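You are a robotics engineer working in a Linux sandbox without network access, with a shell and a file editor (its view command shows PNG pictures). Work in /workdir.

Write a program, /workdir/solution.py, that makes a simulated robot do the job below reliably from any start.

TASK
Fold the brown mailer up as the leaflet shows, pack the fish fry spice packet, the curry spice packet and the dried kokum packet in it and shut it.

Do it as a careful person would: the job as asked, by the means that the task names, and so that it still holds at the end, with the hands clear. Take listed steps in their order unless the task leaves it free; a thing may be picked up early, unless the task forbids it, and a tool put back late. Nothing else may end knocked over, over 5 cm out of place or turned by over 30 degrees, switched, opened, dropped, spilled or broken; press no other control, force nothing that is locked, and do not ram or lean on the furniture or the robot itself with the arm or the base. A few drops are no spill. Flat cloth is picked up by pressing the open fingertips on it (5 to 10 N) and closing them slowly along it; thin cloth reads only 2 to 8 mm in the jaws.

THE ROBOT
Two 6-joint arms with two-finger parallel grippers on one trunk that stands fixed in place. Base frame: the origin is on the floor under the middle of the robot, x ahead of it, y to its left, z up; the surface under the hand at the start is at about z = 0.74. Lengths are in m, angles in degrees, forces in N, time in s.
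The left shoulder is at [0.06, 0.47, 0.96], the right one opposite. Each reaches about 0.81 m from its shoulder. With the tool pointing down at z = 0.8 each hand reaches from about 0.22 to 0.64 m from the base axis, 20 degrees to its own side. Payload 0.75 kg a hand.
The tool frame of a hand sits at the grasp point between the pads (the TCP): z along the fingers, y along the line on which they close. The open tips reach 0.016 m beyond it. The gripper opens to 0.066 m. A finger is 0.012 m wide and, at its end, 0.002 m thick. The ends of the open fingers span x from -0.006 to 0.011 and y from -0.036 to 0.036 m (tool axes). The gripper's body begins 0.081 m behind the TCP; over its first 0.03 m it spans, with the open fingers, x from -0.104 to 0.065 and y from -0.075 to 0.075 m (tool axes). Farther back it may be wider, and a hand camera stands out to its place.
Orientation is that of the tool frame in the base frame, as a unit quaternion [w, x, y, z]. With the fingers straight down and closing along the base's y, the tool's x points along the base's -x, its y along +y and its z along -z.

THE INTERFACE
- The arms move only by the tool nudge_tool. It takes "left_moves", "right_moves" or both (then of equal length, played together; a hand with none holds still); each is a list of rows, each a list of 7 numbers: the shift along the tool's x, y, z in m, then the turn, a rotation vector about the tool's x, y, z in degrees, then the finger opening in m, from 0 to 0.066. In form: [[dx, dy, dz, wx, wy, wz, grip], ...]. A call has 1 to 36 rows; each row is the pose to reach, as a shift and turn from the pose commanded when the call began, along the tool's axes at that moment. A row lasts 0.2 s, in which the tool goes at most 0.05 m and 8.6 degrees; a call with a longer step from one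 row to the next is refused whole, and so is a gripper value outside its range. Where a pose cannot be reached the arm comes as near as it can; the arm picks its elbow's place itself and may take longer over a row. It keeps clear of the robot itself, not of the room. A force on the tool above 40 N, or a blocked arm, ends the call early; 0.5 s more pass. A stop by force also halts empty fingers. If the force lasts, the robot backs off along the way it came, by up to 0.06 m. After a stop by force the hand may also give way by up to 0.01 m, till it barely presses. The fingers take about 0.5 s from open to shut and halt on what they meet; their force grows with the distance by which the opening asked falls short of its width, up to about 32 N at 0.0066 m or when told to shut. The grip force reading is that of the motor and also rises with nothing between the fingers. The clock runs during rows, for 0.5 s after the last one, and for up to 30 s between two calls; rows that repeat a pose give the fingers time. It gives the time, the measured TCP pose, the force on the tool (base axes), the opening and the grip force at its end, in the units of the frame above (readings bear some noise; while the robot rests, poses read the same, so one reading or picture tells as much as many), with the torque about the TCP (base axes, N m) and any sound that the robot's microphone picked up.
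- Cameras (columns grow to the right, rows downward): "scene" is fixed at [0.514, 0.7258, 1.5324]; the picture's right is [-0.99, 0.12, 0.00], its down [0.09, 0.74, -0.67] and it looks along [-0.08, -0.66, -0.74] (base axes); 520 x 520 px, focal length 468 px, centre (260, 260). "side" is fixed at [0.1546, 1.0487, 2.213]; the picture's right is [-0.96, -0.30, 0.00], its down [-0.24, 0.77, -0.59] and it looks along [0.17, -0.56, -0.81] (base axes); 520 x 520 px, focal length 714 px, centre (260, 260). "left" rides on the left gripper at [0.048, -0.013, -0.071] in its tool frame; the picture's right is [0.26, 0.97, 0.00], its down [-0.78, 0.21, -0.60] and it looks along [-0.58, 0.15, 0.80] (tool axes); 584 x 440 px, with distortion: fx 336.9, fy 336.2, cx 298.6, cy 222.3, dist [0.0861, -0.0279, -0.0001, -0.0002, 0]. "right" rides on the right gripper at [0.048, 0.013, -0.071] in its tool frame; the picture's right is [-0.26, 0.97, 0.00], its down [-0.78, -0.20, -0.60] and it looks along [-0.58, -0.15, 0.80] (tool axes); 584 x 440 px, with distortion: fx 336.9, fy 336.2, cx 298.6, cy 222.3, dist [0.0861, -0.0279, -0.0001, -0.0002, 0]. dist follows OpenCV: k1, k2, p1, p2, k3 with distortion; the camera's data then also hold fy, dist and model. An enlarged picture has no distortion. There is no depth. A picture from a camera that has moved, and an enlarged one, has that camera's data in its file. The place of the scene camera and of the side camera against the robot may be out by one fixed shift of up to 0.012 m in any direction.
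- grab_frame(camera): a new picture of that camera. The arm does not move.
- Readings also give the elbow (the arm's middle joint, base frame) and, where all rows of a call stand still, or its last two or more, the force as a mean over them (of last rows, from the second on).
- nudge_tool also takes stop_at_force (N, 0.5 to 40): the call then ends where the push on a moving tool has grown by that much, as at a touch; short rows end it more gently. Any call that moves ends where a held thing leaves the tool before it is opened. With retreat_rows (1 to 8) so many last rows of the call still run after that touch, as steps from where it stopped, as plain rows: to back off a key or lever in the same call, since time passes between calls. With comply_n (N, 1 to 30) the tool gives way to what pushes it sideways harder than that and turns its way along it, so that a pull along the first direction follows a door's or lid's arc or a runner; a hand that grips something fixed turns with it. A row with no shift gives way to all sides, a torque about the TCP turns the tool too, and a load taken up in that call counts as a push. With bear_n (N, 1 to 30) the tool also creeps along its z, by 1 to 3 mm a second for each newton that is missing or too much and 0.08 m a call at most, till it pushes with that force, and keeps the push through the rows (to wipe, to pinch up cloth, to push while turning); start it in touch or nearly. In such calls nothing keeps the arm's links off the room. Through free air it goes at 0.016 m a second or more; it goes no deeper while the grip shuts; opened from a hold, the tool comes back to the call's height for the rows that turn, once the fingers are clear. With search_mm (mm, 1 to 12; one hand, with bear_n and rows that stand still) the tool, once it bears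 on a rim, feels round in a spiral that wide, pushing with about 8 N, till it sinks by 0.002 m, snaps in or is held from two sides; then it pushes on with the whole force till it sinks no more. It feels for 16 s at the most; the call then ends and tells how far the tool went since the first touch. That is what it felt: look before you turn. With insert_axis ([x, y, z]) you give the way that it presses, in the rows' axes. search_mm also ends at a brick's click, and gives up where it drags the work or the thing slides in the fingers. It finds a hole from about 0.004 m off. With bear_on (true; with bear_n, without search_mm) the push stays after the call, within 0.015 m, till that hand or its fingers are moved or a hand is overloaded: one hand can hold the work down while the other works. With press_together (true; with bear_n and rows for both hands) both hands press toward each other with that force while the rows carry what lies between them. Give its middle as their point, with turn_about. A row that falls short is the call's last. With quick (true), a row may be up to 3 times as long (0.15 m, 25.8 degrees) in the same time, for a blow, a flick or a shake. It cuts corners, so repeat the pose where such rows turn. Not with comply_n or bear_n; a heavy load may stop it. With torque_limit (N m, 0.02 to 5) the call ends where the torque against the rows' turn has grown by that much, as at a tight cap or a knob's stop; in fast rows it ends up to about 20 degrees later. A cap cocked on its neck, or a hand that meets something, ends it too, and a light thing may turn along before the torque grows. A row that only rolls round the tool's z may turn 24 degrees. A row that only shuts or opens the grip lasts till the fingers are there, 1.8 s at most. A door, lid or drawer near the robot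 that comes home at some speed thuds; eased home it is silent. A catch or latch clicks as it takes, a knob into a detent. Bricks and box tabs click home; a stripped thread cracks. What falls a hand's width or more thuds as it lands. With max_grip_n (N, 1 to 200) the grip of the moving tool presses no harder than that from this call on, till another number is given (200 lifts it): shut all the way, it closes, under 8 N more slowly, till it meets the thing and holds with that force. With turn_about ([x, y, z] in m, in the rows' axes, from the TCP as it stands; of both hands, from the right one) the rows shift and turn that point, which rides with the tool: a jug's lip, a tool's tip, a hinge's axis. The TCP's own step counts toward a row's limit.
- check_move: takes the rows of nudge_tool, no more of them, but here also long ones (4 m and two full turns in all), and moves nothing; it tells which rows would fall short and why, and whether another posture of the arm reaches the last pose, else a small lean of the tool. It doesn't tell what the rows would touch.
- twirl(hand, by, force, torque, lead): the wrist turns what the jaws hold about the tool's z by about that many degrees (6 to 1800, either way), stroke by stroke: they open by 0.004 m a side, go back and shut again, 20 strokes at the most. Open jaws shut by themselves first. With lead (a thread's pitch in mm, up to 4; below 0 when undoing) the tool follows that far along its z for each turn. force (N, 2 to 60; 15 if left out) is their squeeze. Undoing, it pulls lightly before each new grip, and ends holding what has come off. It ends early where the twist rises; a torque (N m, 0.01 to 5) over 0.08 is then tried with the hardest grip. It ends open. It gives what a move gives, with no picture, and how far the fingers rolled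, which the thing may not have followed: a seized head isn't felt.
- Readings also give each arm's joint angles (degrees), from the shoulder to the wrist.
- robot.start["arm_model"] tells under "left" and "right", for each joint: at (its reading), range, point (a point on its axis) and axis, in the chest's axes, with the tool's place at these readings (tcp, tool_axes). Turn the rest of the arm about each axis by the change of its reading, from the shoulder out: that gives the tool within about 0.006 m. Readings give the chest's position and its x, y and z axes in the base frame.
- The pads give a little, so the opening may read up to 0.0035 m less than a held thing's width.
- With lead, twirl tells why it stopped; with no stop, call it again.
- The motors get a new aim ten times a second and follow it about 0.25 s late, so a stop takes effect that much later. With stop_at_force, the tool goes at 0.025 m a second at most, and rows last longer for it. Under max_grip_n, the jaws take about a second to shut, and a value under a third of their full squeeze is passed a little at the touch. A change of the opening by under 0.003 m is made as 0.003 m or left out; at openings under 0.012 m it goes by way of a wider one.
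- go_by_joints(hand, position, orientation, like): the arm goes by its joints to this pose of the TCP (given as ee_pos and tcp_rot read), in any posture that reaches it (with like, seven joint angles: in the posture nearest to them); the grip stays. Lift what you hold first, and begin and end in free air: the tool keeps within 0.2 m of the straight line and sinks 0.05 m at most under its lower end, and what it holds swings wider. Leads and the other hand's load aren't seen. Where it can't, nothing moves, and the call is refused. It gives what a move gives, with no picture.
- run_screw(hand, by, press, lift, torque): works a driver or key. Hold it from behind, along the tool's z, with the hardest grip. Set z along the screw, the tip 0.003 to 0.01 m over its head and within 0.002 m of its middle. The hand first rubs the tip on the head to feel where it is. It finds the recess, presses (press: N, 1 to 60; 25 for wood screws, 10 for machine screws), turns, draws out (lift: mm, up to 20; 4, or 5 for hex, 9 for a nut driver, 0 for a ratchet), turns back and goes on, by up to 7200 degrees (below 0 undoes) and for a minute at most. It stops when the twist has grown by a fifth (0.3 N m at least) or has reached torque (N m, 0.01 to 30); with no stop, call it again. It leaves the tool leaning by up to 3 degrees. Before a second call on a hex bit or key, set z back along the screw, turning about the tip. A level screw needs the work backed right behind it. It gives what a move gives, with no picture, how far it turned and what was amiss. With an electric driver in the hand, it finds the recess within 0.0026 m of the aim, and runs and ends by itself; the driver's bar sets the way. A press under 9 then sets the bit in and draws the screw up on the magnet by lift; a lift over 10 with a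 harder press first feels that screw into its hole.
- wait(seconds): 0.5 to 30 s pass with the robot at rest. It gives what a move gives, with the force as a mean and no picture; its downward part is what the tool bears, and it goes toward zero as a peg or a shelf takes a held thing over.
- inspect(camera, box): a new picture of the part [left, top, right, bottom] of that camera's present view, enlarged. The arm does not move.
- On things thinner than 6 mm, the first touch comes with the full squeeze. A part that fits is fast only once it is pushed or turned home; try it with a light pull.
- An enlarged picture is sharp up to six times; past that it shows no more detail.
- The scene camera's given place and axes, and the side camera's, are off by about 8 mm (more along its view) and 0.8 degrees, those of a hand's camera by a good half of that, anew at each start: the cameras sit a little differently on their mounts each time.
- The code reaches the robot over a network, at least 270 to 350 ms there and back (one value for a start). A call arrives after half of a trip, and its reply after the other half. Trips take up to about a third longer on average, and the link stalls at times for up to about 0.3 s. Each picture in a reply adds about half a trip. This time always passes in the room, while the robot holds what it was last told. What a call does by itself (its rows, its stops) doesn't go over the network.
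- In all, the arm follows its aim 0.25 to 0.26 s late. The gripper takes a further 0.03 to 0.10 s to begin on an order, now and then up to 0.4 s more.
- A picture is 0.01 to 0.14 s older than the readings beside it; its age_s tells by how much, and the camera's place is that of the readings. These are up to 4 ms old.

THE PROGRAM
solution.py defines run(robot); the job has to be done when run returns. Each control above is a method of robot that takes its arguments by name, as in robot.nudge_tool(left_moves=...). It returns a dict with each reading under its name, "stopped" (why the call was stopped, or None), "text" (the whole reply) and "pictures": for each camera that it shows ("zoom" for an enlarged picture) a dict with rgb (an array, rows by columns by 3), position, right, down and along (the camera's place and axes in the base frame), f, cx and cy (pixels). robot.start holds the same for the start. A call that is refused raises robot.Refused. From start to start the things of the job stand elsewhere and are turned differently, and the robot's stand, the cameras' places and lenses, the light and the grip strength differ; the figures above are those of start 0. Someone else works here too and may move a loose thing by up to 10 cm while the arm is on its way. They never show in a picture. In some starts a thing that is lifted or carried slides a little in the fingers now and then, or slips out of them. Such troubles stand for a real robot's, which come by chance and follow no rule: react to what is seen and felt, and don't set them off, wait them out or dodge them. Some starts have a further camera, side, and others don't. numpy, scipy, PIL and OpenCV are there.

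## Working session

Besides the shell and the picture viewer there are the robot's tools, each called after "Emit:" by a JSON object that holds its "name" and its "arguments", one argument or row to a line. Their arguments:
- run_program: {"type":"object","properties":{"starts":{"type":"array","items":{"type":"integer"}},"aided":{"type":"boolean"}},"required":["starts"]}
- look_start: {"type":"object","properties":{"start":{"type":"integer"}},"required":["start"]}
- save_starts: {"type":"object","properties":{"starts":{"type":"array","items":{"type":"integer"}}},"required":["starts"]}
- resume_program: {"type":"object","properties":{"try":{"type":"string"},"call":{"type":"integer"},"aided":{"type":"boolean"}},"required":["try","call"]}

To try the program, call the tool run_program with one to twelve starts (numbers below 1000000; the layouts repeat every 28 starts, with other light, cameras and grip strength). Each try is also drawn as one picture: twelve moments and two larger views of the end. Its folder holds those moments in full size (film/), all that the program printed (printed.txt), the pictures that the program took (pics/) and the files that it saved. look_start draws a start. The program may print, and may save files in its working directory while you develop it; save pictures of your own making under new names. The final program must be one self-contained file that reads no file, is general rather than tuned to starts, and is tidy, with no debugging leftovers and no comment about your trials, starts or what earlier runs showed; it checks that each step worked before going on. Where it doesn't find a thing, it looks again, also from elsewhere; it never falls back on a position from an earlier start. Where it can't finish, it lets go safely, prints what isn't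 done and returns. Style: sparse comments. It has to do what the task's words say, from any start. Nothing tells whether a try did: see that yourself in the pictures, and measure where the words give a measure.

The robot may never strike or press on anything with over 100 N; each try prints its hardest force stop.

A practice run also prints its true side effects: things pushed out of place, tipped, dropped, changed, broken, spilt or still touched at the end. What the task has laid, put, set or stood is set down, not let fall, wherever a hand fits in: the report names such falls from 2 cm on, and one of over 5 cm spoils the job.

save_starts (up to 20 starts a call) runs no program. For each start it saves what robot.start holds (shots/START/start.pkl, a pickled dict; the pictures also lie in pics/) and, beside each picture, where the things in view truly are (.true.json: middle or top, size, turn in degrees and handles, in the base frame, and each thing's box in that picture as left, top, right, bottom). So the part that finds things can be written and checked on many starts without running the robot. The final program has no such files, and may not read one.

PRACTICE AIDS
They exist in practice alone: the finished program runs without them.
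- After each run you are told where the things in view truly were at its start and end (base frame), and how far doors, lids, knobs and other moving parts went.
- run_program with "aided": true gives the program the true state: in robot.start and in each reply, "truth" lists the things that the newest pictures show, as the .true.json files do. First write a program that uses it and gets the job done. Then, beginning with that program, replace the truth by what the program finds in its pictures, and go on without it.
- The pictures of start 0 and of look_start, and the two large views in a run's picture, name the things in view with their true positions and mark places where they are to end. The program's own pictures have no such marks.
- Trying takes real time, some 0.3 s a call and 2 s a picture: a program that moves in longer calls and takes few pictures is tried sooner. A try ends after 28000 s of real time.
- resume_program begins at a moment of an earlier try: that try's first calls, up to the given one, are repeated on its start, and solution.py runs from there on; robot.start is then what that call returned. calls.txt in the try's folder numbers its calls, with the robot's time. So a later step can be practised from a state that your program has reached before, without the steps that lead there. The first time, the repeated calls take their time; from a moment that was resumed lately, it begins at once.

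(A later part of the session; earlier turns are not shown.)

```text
truly, at the start (base frame, m): brown mailer middle [0.398, 0.211, 0.741], turned -61.0 degrees; fish fry spice packet middle [0.425, -0.15, 0.752], turned -128.0 degrees; brown mailer inside top [0.402, 0.213, 0.743], turned -61.0 degrees; curry spice packet middle [0.497, -0.212, 0.752], turned -135.0 degrees; dried kokum packet middle [0.569, -0.275, 0.752], turned -129.0 degrees; brown mailer front wall middle [0.321, 0.169, 0.741], turned to -0.0 degrees (shut 90.0, open 0.0); brown mailer right front ear middle [0.382, 0.062, 0.741], turned to -0.0 degrees (shut 90.0, open 0.0); narrow parcel tray middle [0.497, -0.212, 0.745], turned -131.0 degrees; brown mailer right outer wall middle [0.466, 0.089, 0.741], turned to -0.0 degrees (shut 90.0, open 0.0); brown mailer left front ear middle [0.263, 0.277, 0.741], turned to -0.0 degrees (shut 90.0, open 0.0); brown mailer right wall top middle [0.485, 0.054, 0.741], turned to 0.0 degrees (shut 90.0, open 0.0); brown mailer right inner wall middle [0.504, 0.02, 0.741], turned to 0.0 degrees (shut 90.0, open 0.0); brown mailer back wall middle [0.476, 0.254, 0.741], turned to -0.0 degrees (shut 90.0, open 0.0); brown mailer right back ear middle [0.533, 0.146, 0.741], turned to 0.0 degrees (shut 90.0, open 0.0); brown mailer left outer wall middle [0.331, 0.334, 0.741], turned to -0.0 degrees (shut 90.0, open 0.0); brown mailer left wall top middle [0.312, 0.369, 0.741], turned to 0.0 degrees (shut 90.0, open 0.0)
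truly, at the end (base frame, m): brown mailer middle [0.308, 0.11, 0.741], turned -94.0 degrees; fish fry spice packet middle [0.31, 0.114, 0.751], turned -93.0 degrees; brown mailer inside top [0.312, 0.109, 0.743], turned -94.0 degrees; curry spice packet middle [0.31, 0.106, 0.767], turned -94.0 degrees; dried kokum packet middle [0.309, 0.108, 0.783], turned -94.0 degrees; brown mailer left wall top middle [0.316, 0.209, 0.814], turned to 92.3 degrees (shut 90.0, open 0.0); brown mailer left outer wall middle [0.316, 0.213, 0.778], turned to 89.6 degrees (shut 90.0, open 0.0); brown mailer left front ear middle [0.287, 0.212, 0.777], turned to 89.5 degrees (shut 90.0, open 0.0); brown mailer left lid wing middle [0.317, 0.2, 0.786], turned to 93.0 degrees (shut 90.0, open 0.0); brown mailer left inner wall middle [0.316, 0.206, 0.779], turned to 87.1 degrees (shut 90.0, open 0.0); brown mailer left back ear middle [0.344, 0.207, 0.776], turned to 89.5 degrees (shut 90.0, open 0.0); brown mailer right wall top middle [0.301, 0.01, 0.814], turned to 92.7 degrees (shut 90.0, open 0.0); brown mailer right outer wall middle [0.301, 0.006, 0.778], turned to 89.6 degrees (shut 90.0, open 0.0); brown mailer right back ear middle [0.329, 0.008, 0.776], turned to 89.5 degrees (shut 90.0, open 0.0); brown mailer right lid wing middle [0.304, 0.019, 0.786], turned to 92.9 degrees (shut 90.0, open 0.0); brown mailer right inner wall middle [0.301, 0.013, 0.779], turned to 86.8 degrees (shut 90.0, open 0.0)
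truly, parts that move: brown mailer front wall turns from 90 (shut) to 0 (open) degrees: -0 at the start, -0 to 134.3 on the way, 89.3 at the end; brown mailer right front ear turns from 90 (shut) to 0 (open) degrees: -0 at the start, -29 to 172 on the way, 89.5 at the end; brown mailer right outer wall turns from 90 (shut) to 0 (open) degrees: -0 at the start, -0.5 to 90.3 on the way, 89.6 at the end; brown mailer left front ear turns from 90 (shut) to 0 (open) degrees: -0 at the start, -0 to 172 on the way, 89.5 at the end; brown mailer right wall top turns from 90 (shut) to 0 (open) degrees: 0 at the start, -0.2 to 99.1 on the way, 92.7 at the end; brown mailer right inner wall turns from 90 (shut) to 0 (open) degrees: 0 at the start, 0 to 110.7 on the way, 86.8 at the end; brown mailer back wall turns from 90 (shut) to 0 (open) degrees: -0 at the start, -0 to 152.2 on the way, 91 at the end; brown mailer right back ear turns from 90 (shut) to 0 (open) degrees: 0 at the start, -47.9 to 172 on the way, 89.5 at the end

start 170: the program ran to its end; ended at 726 s after 377 calls; force stops 0; side effects: none; picture: runs/101_start170/film.png
truly, at the start (base frame, m): brown mailer middle [0.364, 0.18, 0.741], turned -88.0 degrees; fish fry spice packet middle [0.482, -0.341, 0.752], turned 43.0 degrees; brown mailer inside top [0.368, 0.18, 0.743], turned -88.0 degrees; curry spice packet middle [0.42, -0.269, 0.752], turned 36.0 degrees; dried kokum packet middle [0.359, -0.197, 0.752], turned 42.0 degrees; brown mailer back wall middle [0.452, 0.183, 0.741], turned to -0.0 degrees (shut 90.0, open 0.0); brown mailer right back ear middle [0.454, 0.06, 0.741], turned to 0.0 degrees (shut 90.0, open 0.0); brown mailer right outer wall middle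 [0.368, 0.04, 0.741], turned to -0.0 degrees (shut 90.0, open 0.0); brown mailer right wall top middle [0.37, 0.001, 0.741], turned to 0.0 degrees (shut 90.0, open 0.0); brown mailer front wall middle [0.277, 0.178, 0.741], turned to -0.0 degrees (shut 90.0, open 0.0); brown mailer right front ear middle [0.281, 0.055, 0.741], turned to -0.0 degrees (shut 90.0, open 0.0); narrow parcel tray middle [0.42, -0.269, 0.745], turned 40.0 degrees; brown mailer lid middle [0.539, 0.186, 0.741], turned to -0.0 degrees (shut 90.0, open 0.0); brown mailer right lid wing middle [0.541, 0.067, 0.741], turned to 0.0 degrees (shut 90.0, open 0.0); brown mailer right inner wall middle [0.371, -0.038, 0.741], turned to 0.0 degrees (shut 90.0, open 0.0); brown mailer left back ear middle [0.447, 0.306, 0.741], turned to 0.0 degrees (shut 90.0, open 0.0)
truly, at the end (base frame, m): brown mailer middle [0.326, 0.113, 0.741], turned -87.0 degrees; fish fry spice packet middle [0.328, 0.118, 0.751], turned 94.0 degrees; brown mailer inside top [0.33, 0.114, 0.743], turned -87.0 degrees; curry spice packet middle [0.328, 0.115, 0.767], turned 95.0 degrees; dried kokum packet middle [0.329, 0.112, 0.783], turned 93.0 degrees; brown mailer left wall top middle [0.321, 0.214, 0.814], turned to 92.0 degrees (shut 90.0, open 0.0); brown mailer left outer wall middle [0.32, 0.217, 0.778], turned to 89.6 degrees (shut 90.0, open 0.0); brown mailer left lid wing middle [0.323, 0.204, 0.786], turned to 93.1 degrees (shut 90.0, open 0.0); brown mailer left front ear middle [0.291, 0.212, 0.777], turned to 89.5 degrees (shut 90.0, open 0.0); brown mailer left inner wall middle [0.321, 0.21, 0.779], turned to 87.4 degrees (shut 90.0, open 0.0); brown mailer left back ear middle [0.348, 0.215, 0.776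], turned to 89.5 degrees (shut 90.0, open 0.0); narrow parcel tray middle [0.42, -0.269, 0.745], turned 40.0 degrees; brown mailer right wall top middle [0.332, 0.013, 0.814], turned to 93.5 degrees (shut 90.0, open 0.0); brown mailer right outer wall middle [0.332, 0.01, 0.778], turned to 89.6 degrees (shut 90.0, open 0.0); brown mailer right front ear middle [0.303, 0.012, 0.777], turned to 89.5 degrees (shut 90.0, open 0.0); brown mailer right inner wall middle [0.331, 0.017, 0.778], turned to 85.9 degrees (shut 90.0, open 0.0)
truly, parts that move: brown mailer back wall turns from 90 (shut) to 0 (open) degrees: -0 at the start, -0 to 151.3 on the way, 91 at the end; brown mailer right back ear turns from 90 (shut) to 0 (open) degrees: 0 at the start, -44.7 to 172 on the way, 89.5 at the end; brown mailer right outer wall turns from 90 (shut) to 0 (open) degrees: -0 at the start, -0.2 to 90.3 on the way, 89.6 at the end; brown mailer right wall top turns from 90 (shut) to 0 (open) degrees: 0 at the start, -0.1 to 99.2 on the way, 93.5 at the end; brown mailer front wall turns from 90 (shut) to 0 (open) degrees: -0 at the start, -0 to 139.8 on the way, 89.3 at the end; brown mailer right front ear turns from 90 (shut) to 0 (open) degrees: -0 at the start, -9.7 to 172 on the way, 89.5 at the end; brown mailer lid turns from 90 (shut) to 0 (open) degrees: -0 at the start, -61.4 to 91.5 on the way, 91.4 at the end; brown mailer right lid wing turns from 90 (shut) to 0 (open) degrees: 0 at the start, -3.5 to 172 on the way, 94.4 at the end
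TROUBLE a move was refused: it found no way there; nothing moved

start 171: the program ran to its end; ended at 817 s after 416 calls; force stops 1, the hardest at 40 N; side effects: none; picture: runs/101_start171/film.png
truly, at the start (base frame, m): brown mailer middle [0.4, 0.159, 0.741], turned -69.0 degrees; fish fry spice packet middle [0.419, -0.285, 0.752], turned -94.0 degrees; brown mailer inside top [0.404, 0.16, 0.743], turned -69.0 degrees; curry spice packet middle [0.513, -0.296, 0.752], turned -101.0 degrees; dried kokum packet middle [0.607, -0.308, 0.752], turned -95.0 degrees; brown mailer front wall middle [0.318, 0.127, 0.741], turned to -0.0 degrees (shut 90.0, open 0.0); narrow parcel tray middle [0.513, -0.296, 0.745], turned -97.0 degrees; brown mailer right front ear middle [0.364, 0.013, 0.741], turned to -0.0 degrees (shut 90.0, open 0.0); brown mailer right inner wall middle [0.479, -0.045, 0.741], turned to 0.0 degrees (shut 90.0, open 0.0); brown mailer left front ear middle [0.275, 0.242, 0.741], turned to -0.0 degrees (shut 90.0, open 0.0); brown mailer right outer wall middle [0.451, 0.028, 0.741], turned to -0.0 degrees (shut 90.0, open 0.0); brown mailer back wall middle [0.482, 0.191, 0.741], turned to -0.0 degrees (shut 90.0, open 0.0); brown mailer right wall top middle [0.465, -0.009, 0.741], turned to 0.0 degrees (shut 90.0, open 0.0); brown mailer left outer wall middle [0.349, 0.289, 0.741], turned to -0.0 degrees (shut 90.0, open 0.0); brown mailer right back ear middle [0.525, 0.076, 0.741], turned to 0.0 degrees (shut 90.0, open 0.0); brown mailer left wall top middle [0.335, 0.326, 0.741], turned to 0.0 degrees (shut 90.0, open 0.0)
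truly, at the end (base frame, m): brown mailer middle [0.315, 0.114, 0.741], turned -89.0 degrees; fish fry spice packet middle [0.314, 0.124, 0.751], turned -89.0 degrees; brown mailer inside top [0.319, 0.114, 0.743], turned -89.0 degrees; curry spice packet middle [0.315, 0.113, 0.767], turned -88.0 degrees; dried kokum packet middle [0.315, 0.118, 0.783], turned -90.0 degrees; brown mailer left wall top middle [0.314, 0.214, 0.814], turned to 91.7 degrees (shut 90.0, open 0.0); brown mailer left outer wall middle [0.314, 0.218, 0.778], turned to 89.6 degrees (shut 90.0, open 0.0); brown mailer left lid wing middle [0.316, 0.205, 0.786], turned to 93.2 degrees (shut 90.0, open 0.0); brown mailer left front ear middle [0.285, 0.214, 0.777], turned to 89.5 degrees (shut 90.0, open 0.0); brown mailer left inner wall middle [0.314, 0.21, 0.779], turned to 87.8 degrees (shut 90.0, open 0.0); brown mailer left back ear middle [0.342, 0.214, 0.776], turned to 89.5 degrees (shut 90.0, open 0.0); brown mailer right wall top middle [0.316, 0.014, 0.814], turned to 94.3 degrees (shut 90.0, open 0.0); brown mailer right outer wall middle [0.316, 0.011, 0.778], turned to 89.7 degrees (shut 90.0, open 0.0); brown mailer right front ear middle [0.287, 0.014, 0.777], turned to 89.5 degrees (shut 90.0, open 0.0); brown mailer right inner wall middle [0.316, 0.018, 0.778], turned to 85.1 degrees (shut 90.0, open 0.0); brown mailer right lid wing middle [0.318, 0.023, 0.786], turned to 93.0 degrees (shut 90.0, open 0.0)
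truly, parts that move: brown mailer front wall turns from 90 (shut) to 0 (open) degrees: -0 at the start, -0 to 133.9 on the way, 89.3 at the end; brown mailer right front ear turns from 90 (shut) to 0 (open) degrees: -0 at the start, -27.8 to 172 on the way, 89.5 at the end; brown mailer right inner wall turns from 90 (shut) to 0 (open) degrees: 0 at the start, 0 to 110.9 on the way, 85.1 at the end; brown mailer left front ear turns from 90 (shut) to 0 (open) degrees: -0 at the start, -0.1 to 172 on the way, 89.5 at the end; brown mailer right outer wall turns from 90 (shut) to 0 (open) degrees: -0 at the start, -0.2 to 90.3 on the way, 89.7 at the end; brown mailer back wall turns from 90 (shut) to 0 (open) degrees: -0 at the start, -0 to 150.9 on the way, 91 at the end; brown mailer right wall top turns from 90 (shut) to 0 (open) degrees: 0 at the start, -0.2 to 99.1 on the way, 94.3 at the end; brown mailer left outer wall turns from 90 (shut) to 0 (open) degrees: -0 at the start, -0 to 90.4 on the way, 89.6 at the end
TROUBLE a move was cut short

start 172: the program ran to its end; ended at 714 s after 367 calls; force stops 0; side effects: none; picture: runs/101_start172/film.png
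truly, at the start (base frame, m): brown mailer middle [0.293, 0.215, 0.741], turned -60.0 degrees; fish fry spice packet middle [0.44, -0.294, 0.752], turned 39.0 degrees; brown mailer inside top [0.296, 0.217, 0.743], turned -60.0 degrees; curry spice packet middle [0.384, -0.217, 0.752], turned 32.0 degrees; dried kokum packet middle [0.328, -0.141, 0.752], turned 38.0 degrees; brown mailer right back ear middle [0.429, 0.152, 0.741], turned to 0.0 degrees (shut 90.0, open 0.0); brown mailer right outer wall middle [0.362, 0.094, 0.741], turned to -0.0 degrees (shut 90.0, open 0.0); brown mailer right wall top middle [0.382, 0.059, 0.741], turned to 0.0 degrees (shut 90.0, open 0.0); brown mailer right inner wall middle [0.402, 0.026, 0.741], turned to 0.0 degrees (shut 90.0, open 0.0); brown mailer back wall middle [0.369, 0.259, 0.741], turned to -0.0 degrees (shut 90.0, open 0.0); brown mailer right lid wing middle [0.502, 0.199, 0.741], turned to 0.0 degrees (shut 90.0, open 0.0); brown mailer right front ear middle [0.279, 0.066, 0.741], turned to -0.0 degrees (shut 90.0, open 0.0); narrow parcel tray middle [0.384, -0.217, 0.745], turned 36.0 degrees; brown mailer lid middle [0.444, 0.302, 0.741], turned to -0.0 degrees (shut 90.0, open 0.0); brown mailer front wall middle [0.217, 0.172, 0.741], turned to -0.0 degrees (shut 90.0, open 0.0); brown mailer tuck flap middle [0.516, 0.344, 0.741], turned to -0.0 degrees (shut 90.0, open 0.0)
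truly, at the end (base frame, m): brown mailer middle [0.317, 0.107, 0.741], turned -86.0 degrees; fish fry spice packet middle [0.317, 0.112, 0.751], turned 96.0 degrees; brown mailer inside top [0.321, 0.107, 0.743], turned -86.0 degrees; curry spice packet middle [0.317, 0.107, 0.767], turned 95.0 degrees; dried kokum packet middle [0.318, 0.107, 0.783], turned 94.0 degrees; brown mailer left wall top middle [0.31, 0.207, 0.814], turned to 91.4 degrees (shut 90.0, open 0.0); narrow parcel tray middle [0.384, -0.217, 0.745], turned 36.0 degrees; brown mailer left outer wall middle [0.309, 0.21, 0.778], turned to 89.6 degrees (shut 90.0, open 0.0); brown mailer left lid wing middle [0.313, 0.197, 0.786], turned to 93.7 degrees (shut 90.0, open 0.0); brown mailer left inner wall middle [0.31, 0.203, 0.779], turned to 88.0 degrees (shut 90.0, open 0.0); brown mailer left front ear middle [0.281, 0.205, 0.777], turned to 89.5 degrees (shut 90.0, open 0.0); brown mailer left back ear middle [0.338, 0.209, 0.776], turned to 89.5 degrees (shut 90.0, open 0.0); brown mailer right wall top middle [0.324, 0.007, 0.814], turned to 93.8 degrees (shut 90.0, open 0.0); brown mailer right outer wall middle [0.325, 0.004, 0.778], turned to 89.6 degrees (shut 90.0, open 0.0); brown mailer right front ear middle [0.295, 0.005, 0.777], turned to 89.5 degrees (shut 90.0, open 0.0); brown mailer right inner wall middle [0.324, 0.011, 0.778], turned to 85.6 degrees (shut 90.0, open 0.0)
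truly, parts that move: brown mailer right back ear turns from 90 (shut) to 0 (open) degrees: 0 at the start, -43.4 to 172 on the way, 89.5 at the end; brown mailer right outer wall turns from 90 (shut) to 0 (open) degrees: -0 at the start, -0.2 to 90.3 on the way, 89.6 at the end; brown mailer right wall top turns from 90 (shut) to 0 (open) degrees: 0 at the start, -0.2 to 99.1 on the way, 93.8 at the end; brown mailer right inner wall turns from 90 (shut) to 0 (open) degrees: 0 at the start, 0 to 110.1 on the way, 85.6 at the end; brown mailer back wall turns from 90 (shut) to 0 (open) degrees: -0 at the start, -0 to 150.9 on the way, 91 at the end; brown mailer right lid wing turns from 90 (shut) to 0 (open) degrees: 0 at the start, -1.1 to 172 on the way, 93.1 at the end; brown mailer right front ear turns from 90 (shut) to 0 (open) degrees: -0 at the start, -1.3 to 172 on the way, 89.5 at the end; brown mailer lid turns from 90 (shut) to 0 (open) degrees: -0 at the start, -63.8 to 91.5 on the way, 91.3 at the end
```

```bash
cd /workdir; ./sm 101 | cut -c1-400; ls runs | tail -15
```

```text
101_start161 ('end', 709) left_wing:29
101_start162 ('end', 701) pack:121 left_wing:28
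101_start163 ('end', 713) pack:104 left_wing:29
101_start164 ('end', 715) pack:119 left_wing:30
101_start165 ('end', 744) pack:140 left_wing:29
101_start166 ('end', 704) left_wing:31
101_start167 ('end', 684) left_wing:29
101_start168 ('right_ears4', 463) trouble1:16 right_ears1:21 trouble2:16 right_ears2:20 trouble3:17 right_ears3:20 trouble4:16
     TROUBLE a move was refused: it found no way there; nothing moved [('right_ears', 1406), ('fold_ear', 1209), ('fold_in', 1193), ('travel', 243), ('travel', 321), ('jump', 
     TROUBLE a move was refused: it found no way there; nothing moved [('right_ears', 1406), ('fold_ear', 1209), ('fold_in', 1193), ('travel', 243), ('travel', 321), ('jump', 
     TROUBLE a move was refused: it found no way there; nothing moved [('right_ears', 1406), ('fold_ear', 1209), ('fold_in', 1193), ('travel', 243), ('travel', 321), ('jump', 
     TROUBLE a move was refused: it found no way there; nothing moved [('right_ears', 1406), ('fold_ear', 1209), ('fold_in', 1193), ('travel', 243), ('travel', 321), ('jump', 
     TROUBLE a move was refused: it found no way there; nothing moved [('right_ears', 1406), ('fold_ear', 1209), ('fold_in', 1193), ('travel', 243), ('travel', 321), ('jump', 
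     FAILED Trouble('a move was refused: it found no way there; nothing moved') [('right_ears', 1406), ('fold_ear', 1209), ('fold_in', 1193), ('travel', 243), ('travel', 321),
101_start169 ('end', 739) left_wing:30 right_wing:73
101_start170 ('end', 725) trouble1:16 right_ears1:51 right_flap1:21 right_side1:33 right_latch1:29 left_wing:29
     TROUBLE a move was refused: it found no way there; nothing moved [('right_ears', 1406), ('fold_ear', 1209), ('fold_in', 1193), ('travel', 243), ('travel', 321), ('jump', 
101_start171 ('end', 816) trouble1:16 front_wall1:70 left_ears1:27 left_side1:31 left_latch1:29 pack:120 left_wing:31
     TROUBLE a move was cut short [('front_wall', 1152), ('sweep_front', 1133), ('go', 215), ('go', 311), ('play', 306)]
101_start172 ('end', 714) front_wall:95 left_wing:30 right_wing:39
098_start156
099_start152
100_start152
101_start161
101_start162
101_start163
101_start164
101_start165
101_start166
101_start167
101_start168
101_start169
101_start170
101_start171
101_start172
```

```bash
cd /workdir; cat src/a_core.py
```

```text
"""Folds a roll-end mailer, packs three packets into it and shuts it."""
import re
from itertools import product

import cv2
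import numpy as np
from scipy.linalg import block_diag
from scipy.ndimage import gaussian_filter1d, minimum_filter1d
from scipy.optimize import least_squares
from scipy.spatial.transform import Rotation

TABLE = 0.74
OPEN = 0.066
TIP = np.array([0.0028, 0, 0.016])
UP = np.array([0.0, 0.0, 1.0])
GRIPPER = np.array([[(-0.016, -0.048, -0.02), (0.016, 0.048, 0.016)],  # boxes round the open hand, in tool axes
                    [(-0.03, -0.062, -0.08), (0.027, 0.062, -0.02)],
                    [(-0.027, -0.075, -0.107), (0.027, 0.075, -0.08)],
                    [(0.03, -0.032, -0.1), (0.065, 0.032, -0.071)],
                    [(-0.108, -0.024, -0.14), (-0.04, 0.024, -0.09)],
                    [(-0.04, -0.035, -0.23), (0.03, 0.035, -0.1)]])


class Trouble(Exception):
    """A step that could not be done."""


def rot(vector):
    return cv2.Rodrigues(np.asarray(vector, float))[0]


def rotvec(matrix):
    return Rotation.from_matrix(matrix).as_rotvec()


def rot_y(degrees):
    c, s = np.cos(np.radians(degrees)), np.sin(np.radians(degrees))
    return np.array([[c, 0, s], [0, 1, 0], [-s, 0, c]])


def rot_z(degrees):
    c, s = np.cos(np.radians(degrees)), np.sin(np.radians(degrees))
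    return np.array([[c, -s, 0], [s, c, 0], [0, 0, 1]])


def tool(heading, tilt=0, roll=0):
    """Tool axes: the fingers lean out of the vertical by tilt, towards heading."""
    return rot_z(heading) @ rot_y(180 - tilt) @ rot_z(roll)


def lowest(axes):
    """How far a fingertip's lowest corner lies under its middle."""
    return np.abs(axes[2, :2]) @ [0.0047, 0.002]


def clear_of_stand(p, axes):
    """Whether the gripper's body keeps off the robot's stand."""
    corners = p + np.array(list(product((-0.03, 0.06), (-0.075, 0.075), (-0.081, -0.115)))) @ axes.T
    return np.maximum(corners[:, 0] - 0.175, corners[:, 2] - 0.835).min() > 0


def between(a, b, step, turn):
    """Poses (position, axes, opening) after a, up to b, in even steps."""
    w = rotvec(a[1].T @ b[1])
    n = int(np.ceil(max(1, np.linalg.norm(b[0] - a[0]) / step, np.degrees(np.linalg.norm(w)) / turn)))
    return [(a[0] + (b[0] - a[0]) * t, a[1] @ rot(w * t), a[2] + (b[2] - a[2]) * t)
            for t in np.arange(1, n + 1) / n]


# ---------------------------------------------------------------- arms

class Arm:
    """One arm, with its sag, joint friction and softness allowed for."""

    UPPER, BEND, FORE, HAND = 0.30594, 11.31, 0.3, 0.1996
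    LOW = np.array([-172, -100, 5, -172, 8, -172])
    HIGH = np.array([172, 68, 175, 172, 123, 172])
    STIFFNESS = np.array([1.1, 5.5, 4.3, 1.0, 1.0, 0.2])

    def __init__(self, rig, name):
        self.rig, self.name = rig, name
        self.side = 1 if name == 'left' else -1
        self.shoulder = np.array([0.06, 0.47 * self.side, 0.96])
        self.error = np.zeros(9)
        self.way = np.zeros(6)
        self.reset(min(OPEN, self.width()))

    def reset(self, grip):
        self.sent, self.aim = (*self.reading(), grip), (*self.read(), grip)
        self.q = self.strained = self.joints()
        self.push, self.unsure = np.zeros(3), True

    def reading(self):
        w, x, y, z = self.rig.state[self.name + '_tcp_rot']
        return np.array(self.rig.state[self.name + '_ee_pos']), Rotation.from_quat([x, y, z, w]).as_matrix()

    def read(self, error=None):
        """Where the tool truly is, given the errors of the six joint readings and of the shoulder's place."""
        error = self.error if error is None else error
        p, axes = self.reading()
        (a, plain), (b, true) = self.links(self.joints())[:2], self.links(self.joints() + error[:6])[:2]
        return p + b - a + error[6:], true @ plain.T @ axes

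    def tip(self, finger=0):
        """Where one fingertip, or the middle between both, truly is."""
        p, axes = self.read()
        return p + axes @ (TIP + [0, self.side * finger * self.width() / 2, 0])

    def joints(self):
        return np.delete(self.rig.state[self.name + '_joint angles'], 2)

    def width(self):
        return self.rig.state[self.name + '_width']

    def force(self):
        return np.array(self.rig.state[self.name + '_contact_force'])

    def links(self, q):
        """Tool position and axes, and each joint's point and axis."""
        waist = rot_z(-self.side * q[0])
        upper = waist @ rot_y(q[1])
        fore = upper @ rot_y(q[2])
        rolled = fore @ rot_z(-self.side * q[3])
        axes = rolled @ rot_y(q[4]) @ rot_z(-self.side * q[5])
        elbow = self.shoulder + upper @ [0.06, 0, 0.3]
        wrist = elbow + fore[:, 2] * self.FORE
        points = np.array([self.shoulder, self.shoulder, elbow, wrist, wrist, wrist])
        spins = np.array([-self.side * UP, waist[:, 1], waist[:, 1], -self.side * fore[:, 2],
                          rolled[:, 1], -self.side * axes[:, 2]])
        return wrist + axes[:, 2] * self.HAND, axes, points, spins

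    def solve(self, p, axes, slack=0):
        """Joint readings for a true tool pose, or None; the last joint may stay short by slack."""
        d = p - self.error[6:] - axes[:, 2] * self.HAND - self.shoulder
        span = np.linalg.norm(d)
        if not 0.12 < span < self.UPPER + self.FORE - 0.006:
            return None
        heading = np.degrees(np.arctan2(d[1], d[0]))
        slope = np.degrees(np.arccos(d[2] / span))
        upper, fore = (np.degrees(np.arccos((a * a + span * span - b * b) / (2 * a * span)))
                       for a, b in ((self.UPPER, self.FORE), (self.FORE, self.UPPER)))
        lift = slope - upper - self.BEND
        m = (rot_z(heading) @ rot_y(slope + fore)).T @ axes
        a, b, c = np.degrees([np.arctan2(m[1, 2], m[0, 2]), np.arccos(np.clip(m[2, 2], -1, 1)),
                              np.arctan2(m[2, 1], -m[2, 0])])
        q = np.array([-self.side * heading, lift, slope + fore - lift, -self.side * a, b, -self.side * c])
        q -= self.error[:6]
        q[5] = np.clip(q[5], -170, 170) if abs(q[5]) < 170 + slack else q[5]
        return q if np.all((q > self.LOW) & (q < self.HIGH)) else None

    def nearest(self, p, axes):
        """Joint readings for a pose or None, with the tool leaning a little about its tip where that is needed."""
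        tip = p + axes @ TIP
        spin = np.cross(axes[:, 2], tip - self.shoulder)
        for lean in np.arange(0, 12, 0.5):
            leaning = rot(spin * np.radians(lean) / np.linalg.norm(spin)) @ axes
            q = self.solve(tip - leaning @ TIP, leaning, 9)
            if q is not None:
                if lean or abs(q[5]) == 170: say('LEAN', self.name, lean, q[5].round(), tip.round(2))  #dev
                return q
        return None

    def reach(self, pose):
        q = self.nearest(*pose[:2])
        if q is None:
            raise Trouble(f'the {self.name} hand cannot reach {pose[0].round(2)}')
        return q

    def pointing(self, tip):
        """A pose for dragging with the shut fingers; near the shoulder they lean back, or friction wedges them down."""
        out = (tip - self.shoulder)[:2]
        tilt = np.interp(np.linalg.norm(out), (0.38, 0.5, 0.72), (-12, 14, 40))
        axes = tool(np.degrees(np.arctan2(out[1], out[0])), tilt)
        return tip - axes @ TIP, axes, 0.0

    def viewing(self, point, heading, slant, distance):
        """Pose from which the hand's camera sees a point between the open fingers."""
        axes = tool(heading, slant - 27)
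        camera, sight = np.array([[0.048, -0.013 * self.side, -0.071], [-0.455, 0.117 * self.side, 0.883]])
        p = point - axes @ (camera + sight * distance)
        wrist = p - axes[:, 2] * self.HAND - self.shoulder
        out = np.linalg.norm(wrist[:2])
        excess = 1 - np.clip(out, 0.165, np.sqrt(0.58 ** 2 - wrist[2] ** 2)) / out
        return p - wrist * [excess, excess, 0], axes, OPEN

    def command(self, pose, push):
        """The pose to ask for so that the arm rests at pose and pushes with push."""
        q = self.reach(pose)
        p, _, points, spins = self.links(q)
        lever = np.cross(spins, p - points)
        strained = q + lever @ push / self.STIFFNESS
        self.way = np.clip(self.way + (strained - self.strained) / 0.1, -1, 1)
        self.q, self.strained = q, strained
        elbow, wrist, hand = (np.hypot(*(x - self.shoulder)[:2]) for x in (points[2], points[3], p))
        load = 0.4 * elbow + 0.4 * wrist + 0.2 * hand
        sag = np.array([0, 3.35 * load, 1.35 * (0.7 * wrist + 0.3 * hand - elbow),
                        -1.5 * lever[3, 2], -lever[4, 2], 0])
        friction = np.array([0.15, 0.05 + 2 * load, 0.43, 0.18, 0.2, 0.18])
        return (*self.links(strained - sag + friction * self.way)[:2], pose[2])

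    def rows(self, poses, push=(0, 0, 0), step=0.035, turn=7.5, dwell=0):
        """Rows through the poses; the push goes over evenly into the new one."""
        path = [self.aim]
        for pose in poses:
            path += between(path[-1], pose, step, turn)
        quick = 3 if step > 0.05 else 1
        rows = [self.sent]
        for i, pose in enumerate(path[1:], 1):
            now = self.push + (np.array(push) - self.push) * i / (len(path) - 1)
            rows += between(rows[-1], self.command(pose, now), 0.049 * quick, 8.5 * quick)
        self.aim, self.sent, self.push = path[-1], rows[-1], np.array(push, float)
        return rows[1:] + rows[-1:] * round(dwell / 0.2)

    def go(self, *poses, **options):
        self.rig.go({self: poses}, **options)

    def settle(self):
        """Work off an error that friction has left, by stepping aside and back."""
        error = self.read()[0] - self.aim[0]
        if np.linalg.norm(error) > 0.002:
            self.go(self.shifted(-error * 0.005 / np.linalg.norm(error)), self.aim, step=0.003)

    def grip(self, opening, force=200):
        move = self.sent, self.rows([self.shifted(grip=opening)], self.push, dwell=0.4)
        self.rig.play({self: move}, max_grip_n=force)

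    def shifted(self, shift=(0, 0, 0), grip=None):
        return self.aim[0] + shift, self.aim[1], self.aim[2] if grip is None else grip

    def route(self, pose):
        """Poses on the straight way in joint space to a pose."""
        goal = self.reach(pose)
        n = int(np.abs(goal - self.q).max() / 17) + 1
        poses = []
        for t in np.arange(1, n + 1) / n:
            p, axes = self.links(self.q + (goal - self.q) * t + self.error[:6])[:2]
            p += self.error[6:]
            p[2] = max(p[2], min(pose[0][2], self.aim[0][2]))
            poses.append((p, axes, pose[2]))
        return poses

    def travel(self, pose):
        self.rig.travel({self: pose})

    def jump(self, pose):
        """Go by joints, after which the commanded pose is known exactly."""
        p, axes, _ = self.command(pose, np.zeros(3))
        x, y, z, w = map(float, Rotation.from_matrix(axes).as_quat())
        self.rig.call('go_by_joints', hand=self.name, position=p.tolist(), orientation=[w, x, y, z],
                      like=np.insert(self.q, 2, 0).tolist())
        self.sent, self.aim, self.push = (p, axes, self.aim[2]), (*pose[:2], self.aim[2]), np.zeros(3)
        self.unsure = False
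        self.rig.log([self])  #dev


class Rig:
    """The robot's two arms and its latest readings."""

    def __init__(self, robot):
        self.robot, self.state = robot, robot.start
        self.left, self.right = Arm(self, 'left'), Arm(self, 'right')
        self.clicks = 0

    def call(self, control, **arguments):
        try:
            self.state = getattr(self.robot, control)(**arguments)
        except self.robot.Refused as refusal:
            self.restart(self.left, self.right)
            raise Trouble(f'a move was refused: {refusal}') from None

    def restart(self, *stopped):
        """A stop leaves both arms slack: go on from their readings, and let the other hand press again."""
        pressing = {arm: (arm.aim, arm.push) for arm in (self.left, self.right)
                    if arm not in stopped and arm.push.any()}
        for arm in (self.left, self.right):
            arm.reset(arm.aim[2])
        for arm, (aim, push) in pressing.items():
            arm.go(aim, push=push)

    def play(self, moves, **options):
        """Play the rows of one or both arms: {arm: (pose commanded before, rows)}."""
        count = max(len(rows) for _, rows in moves.values())
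        left = {arm: [start] + rows + rows[-1:] * (count - len(rows)) for arm, (start, rows) in moves.items()}
        while count > 0:
            call = {arm.name + '_moves': [
                [*map(float, (*(axes.T @ (q - p)), *np.degrees(rotvec(axes.T @ r)), np.clip(grip, 0, OPEN)))]
                for q, r, grip in rows[:36]] for arm, ((p, axes, _), *rows) in left.items()}
            self.call('nudge_tool', **call, **options)
            self.log(moves)  #dev
            self.clicks += 'click' in self.state.get('heard', '')
            short = {arm: text for arm in left for key, text in self.state.items()
                     if arm.name + ' hand out of reach' in key}
            for arm in short:
                arm.unsure = True
            stop = self.state['stopped']
            if not stop:
                done = min([int(re.search(r'\d+', text)[0]) for text in short.values()], default=36)
                left = {arm: rows[done:] for arm, rows in left.items()}
            elif 'left the tool' in stop:
                row = int(re.search(r'row (\d+)', stop)[1])
                left = {arm: left[arm][max(1, row - 1):] if arm in left else [arm.sent] * (count + 2 - max(2, row))
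                        for arm in (self.left, self.right)}
                left = {arm: [(*arm.reading(), rows[0][2])] + rows for arm, rows in left.items()}
            else:
                self.restart(*moves)
                raise Trouble('a move was cut short')
            count = min(map(len, left.values())) - 1

    def go(self, paths, push=(0, 0, 0), **options):
        """Move one or both arms through their poses: {arm: poses}."""
        self.play({arm: (arm.sent, arm.rows(poses, push[arm] if isinstance(push, dict) else push, **options))
                   for arm, poses in paths.items()})

    def travel(self, goals):
        """Move one or both arms quickly through free air: {arm: pose}."""
        self.play({arm: (arm.sent, arm.rows(arm.route(pose), step=0.09, turn=22, dwell=0.2))
                   for arm, pose in goals.items()}, quick=True)
        for arm in goals:
            if arm.unsure or np.linalg.norm((arm.read()[0] - arm.aim[0]) / [0.009, 0.009, 0.0055]) > 1:
                note('jump', arm.name, arm.unsure, ((arm.read()[0] - arm.aim[0]) * 1e3).round())  #dev
                arm.jump(arm.aim)
```

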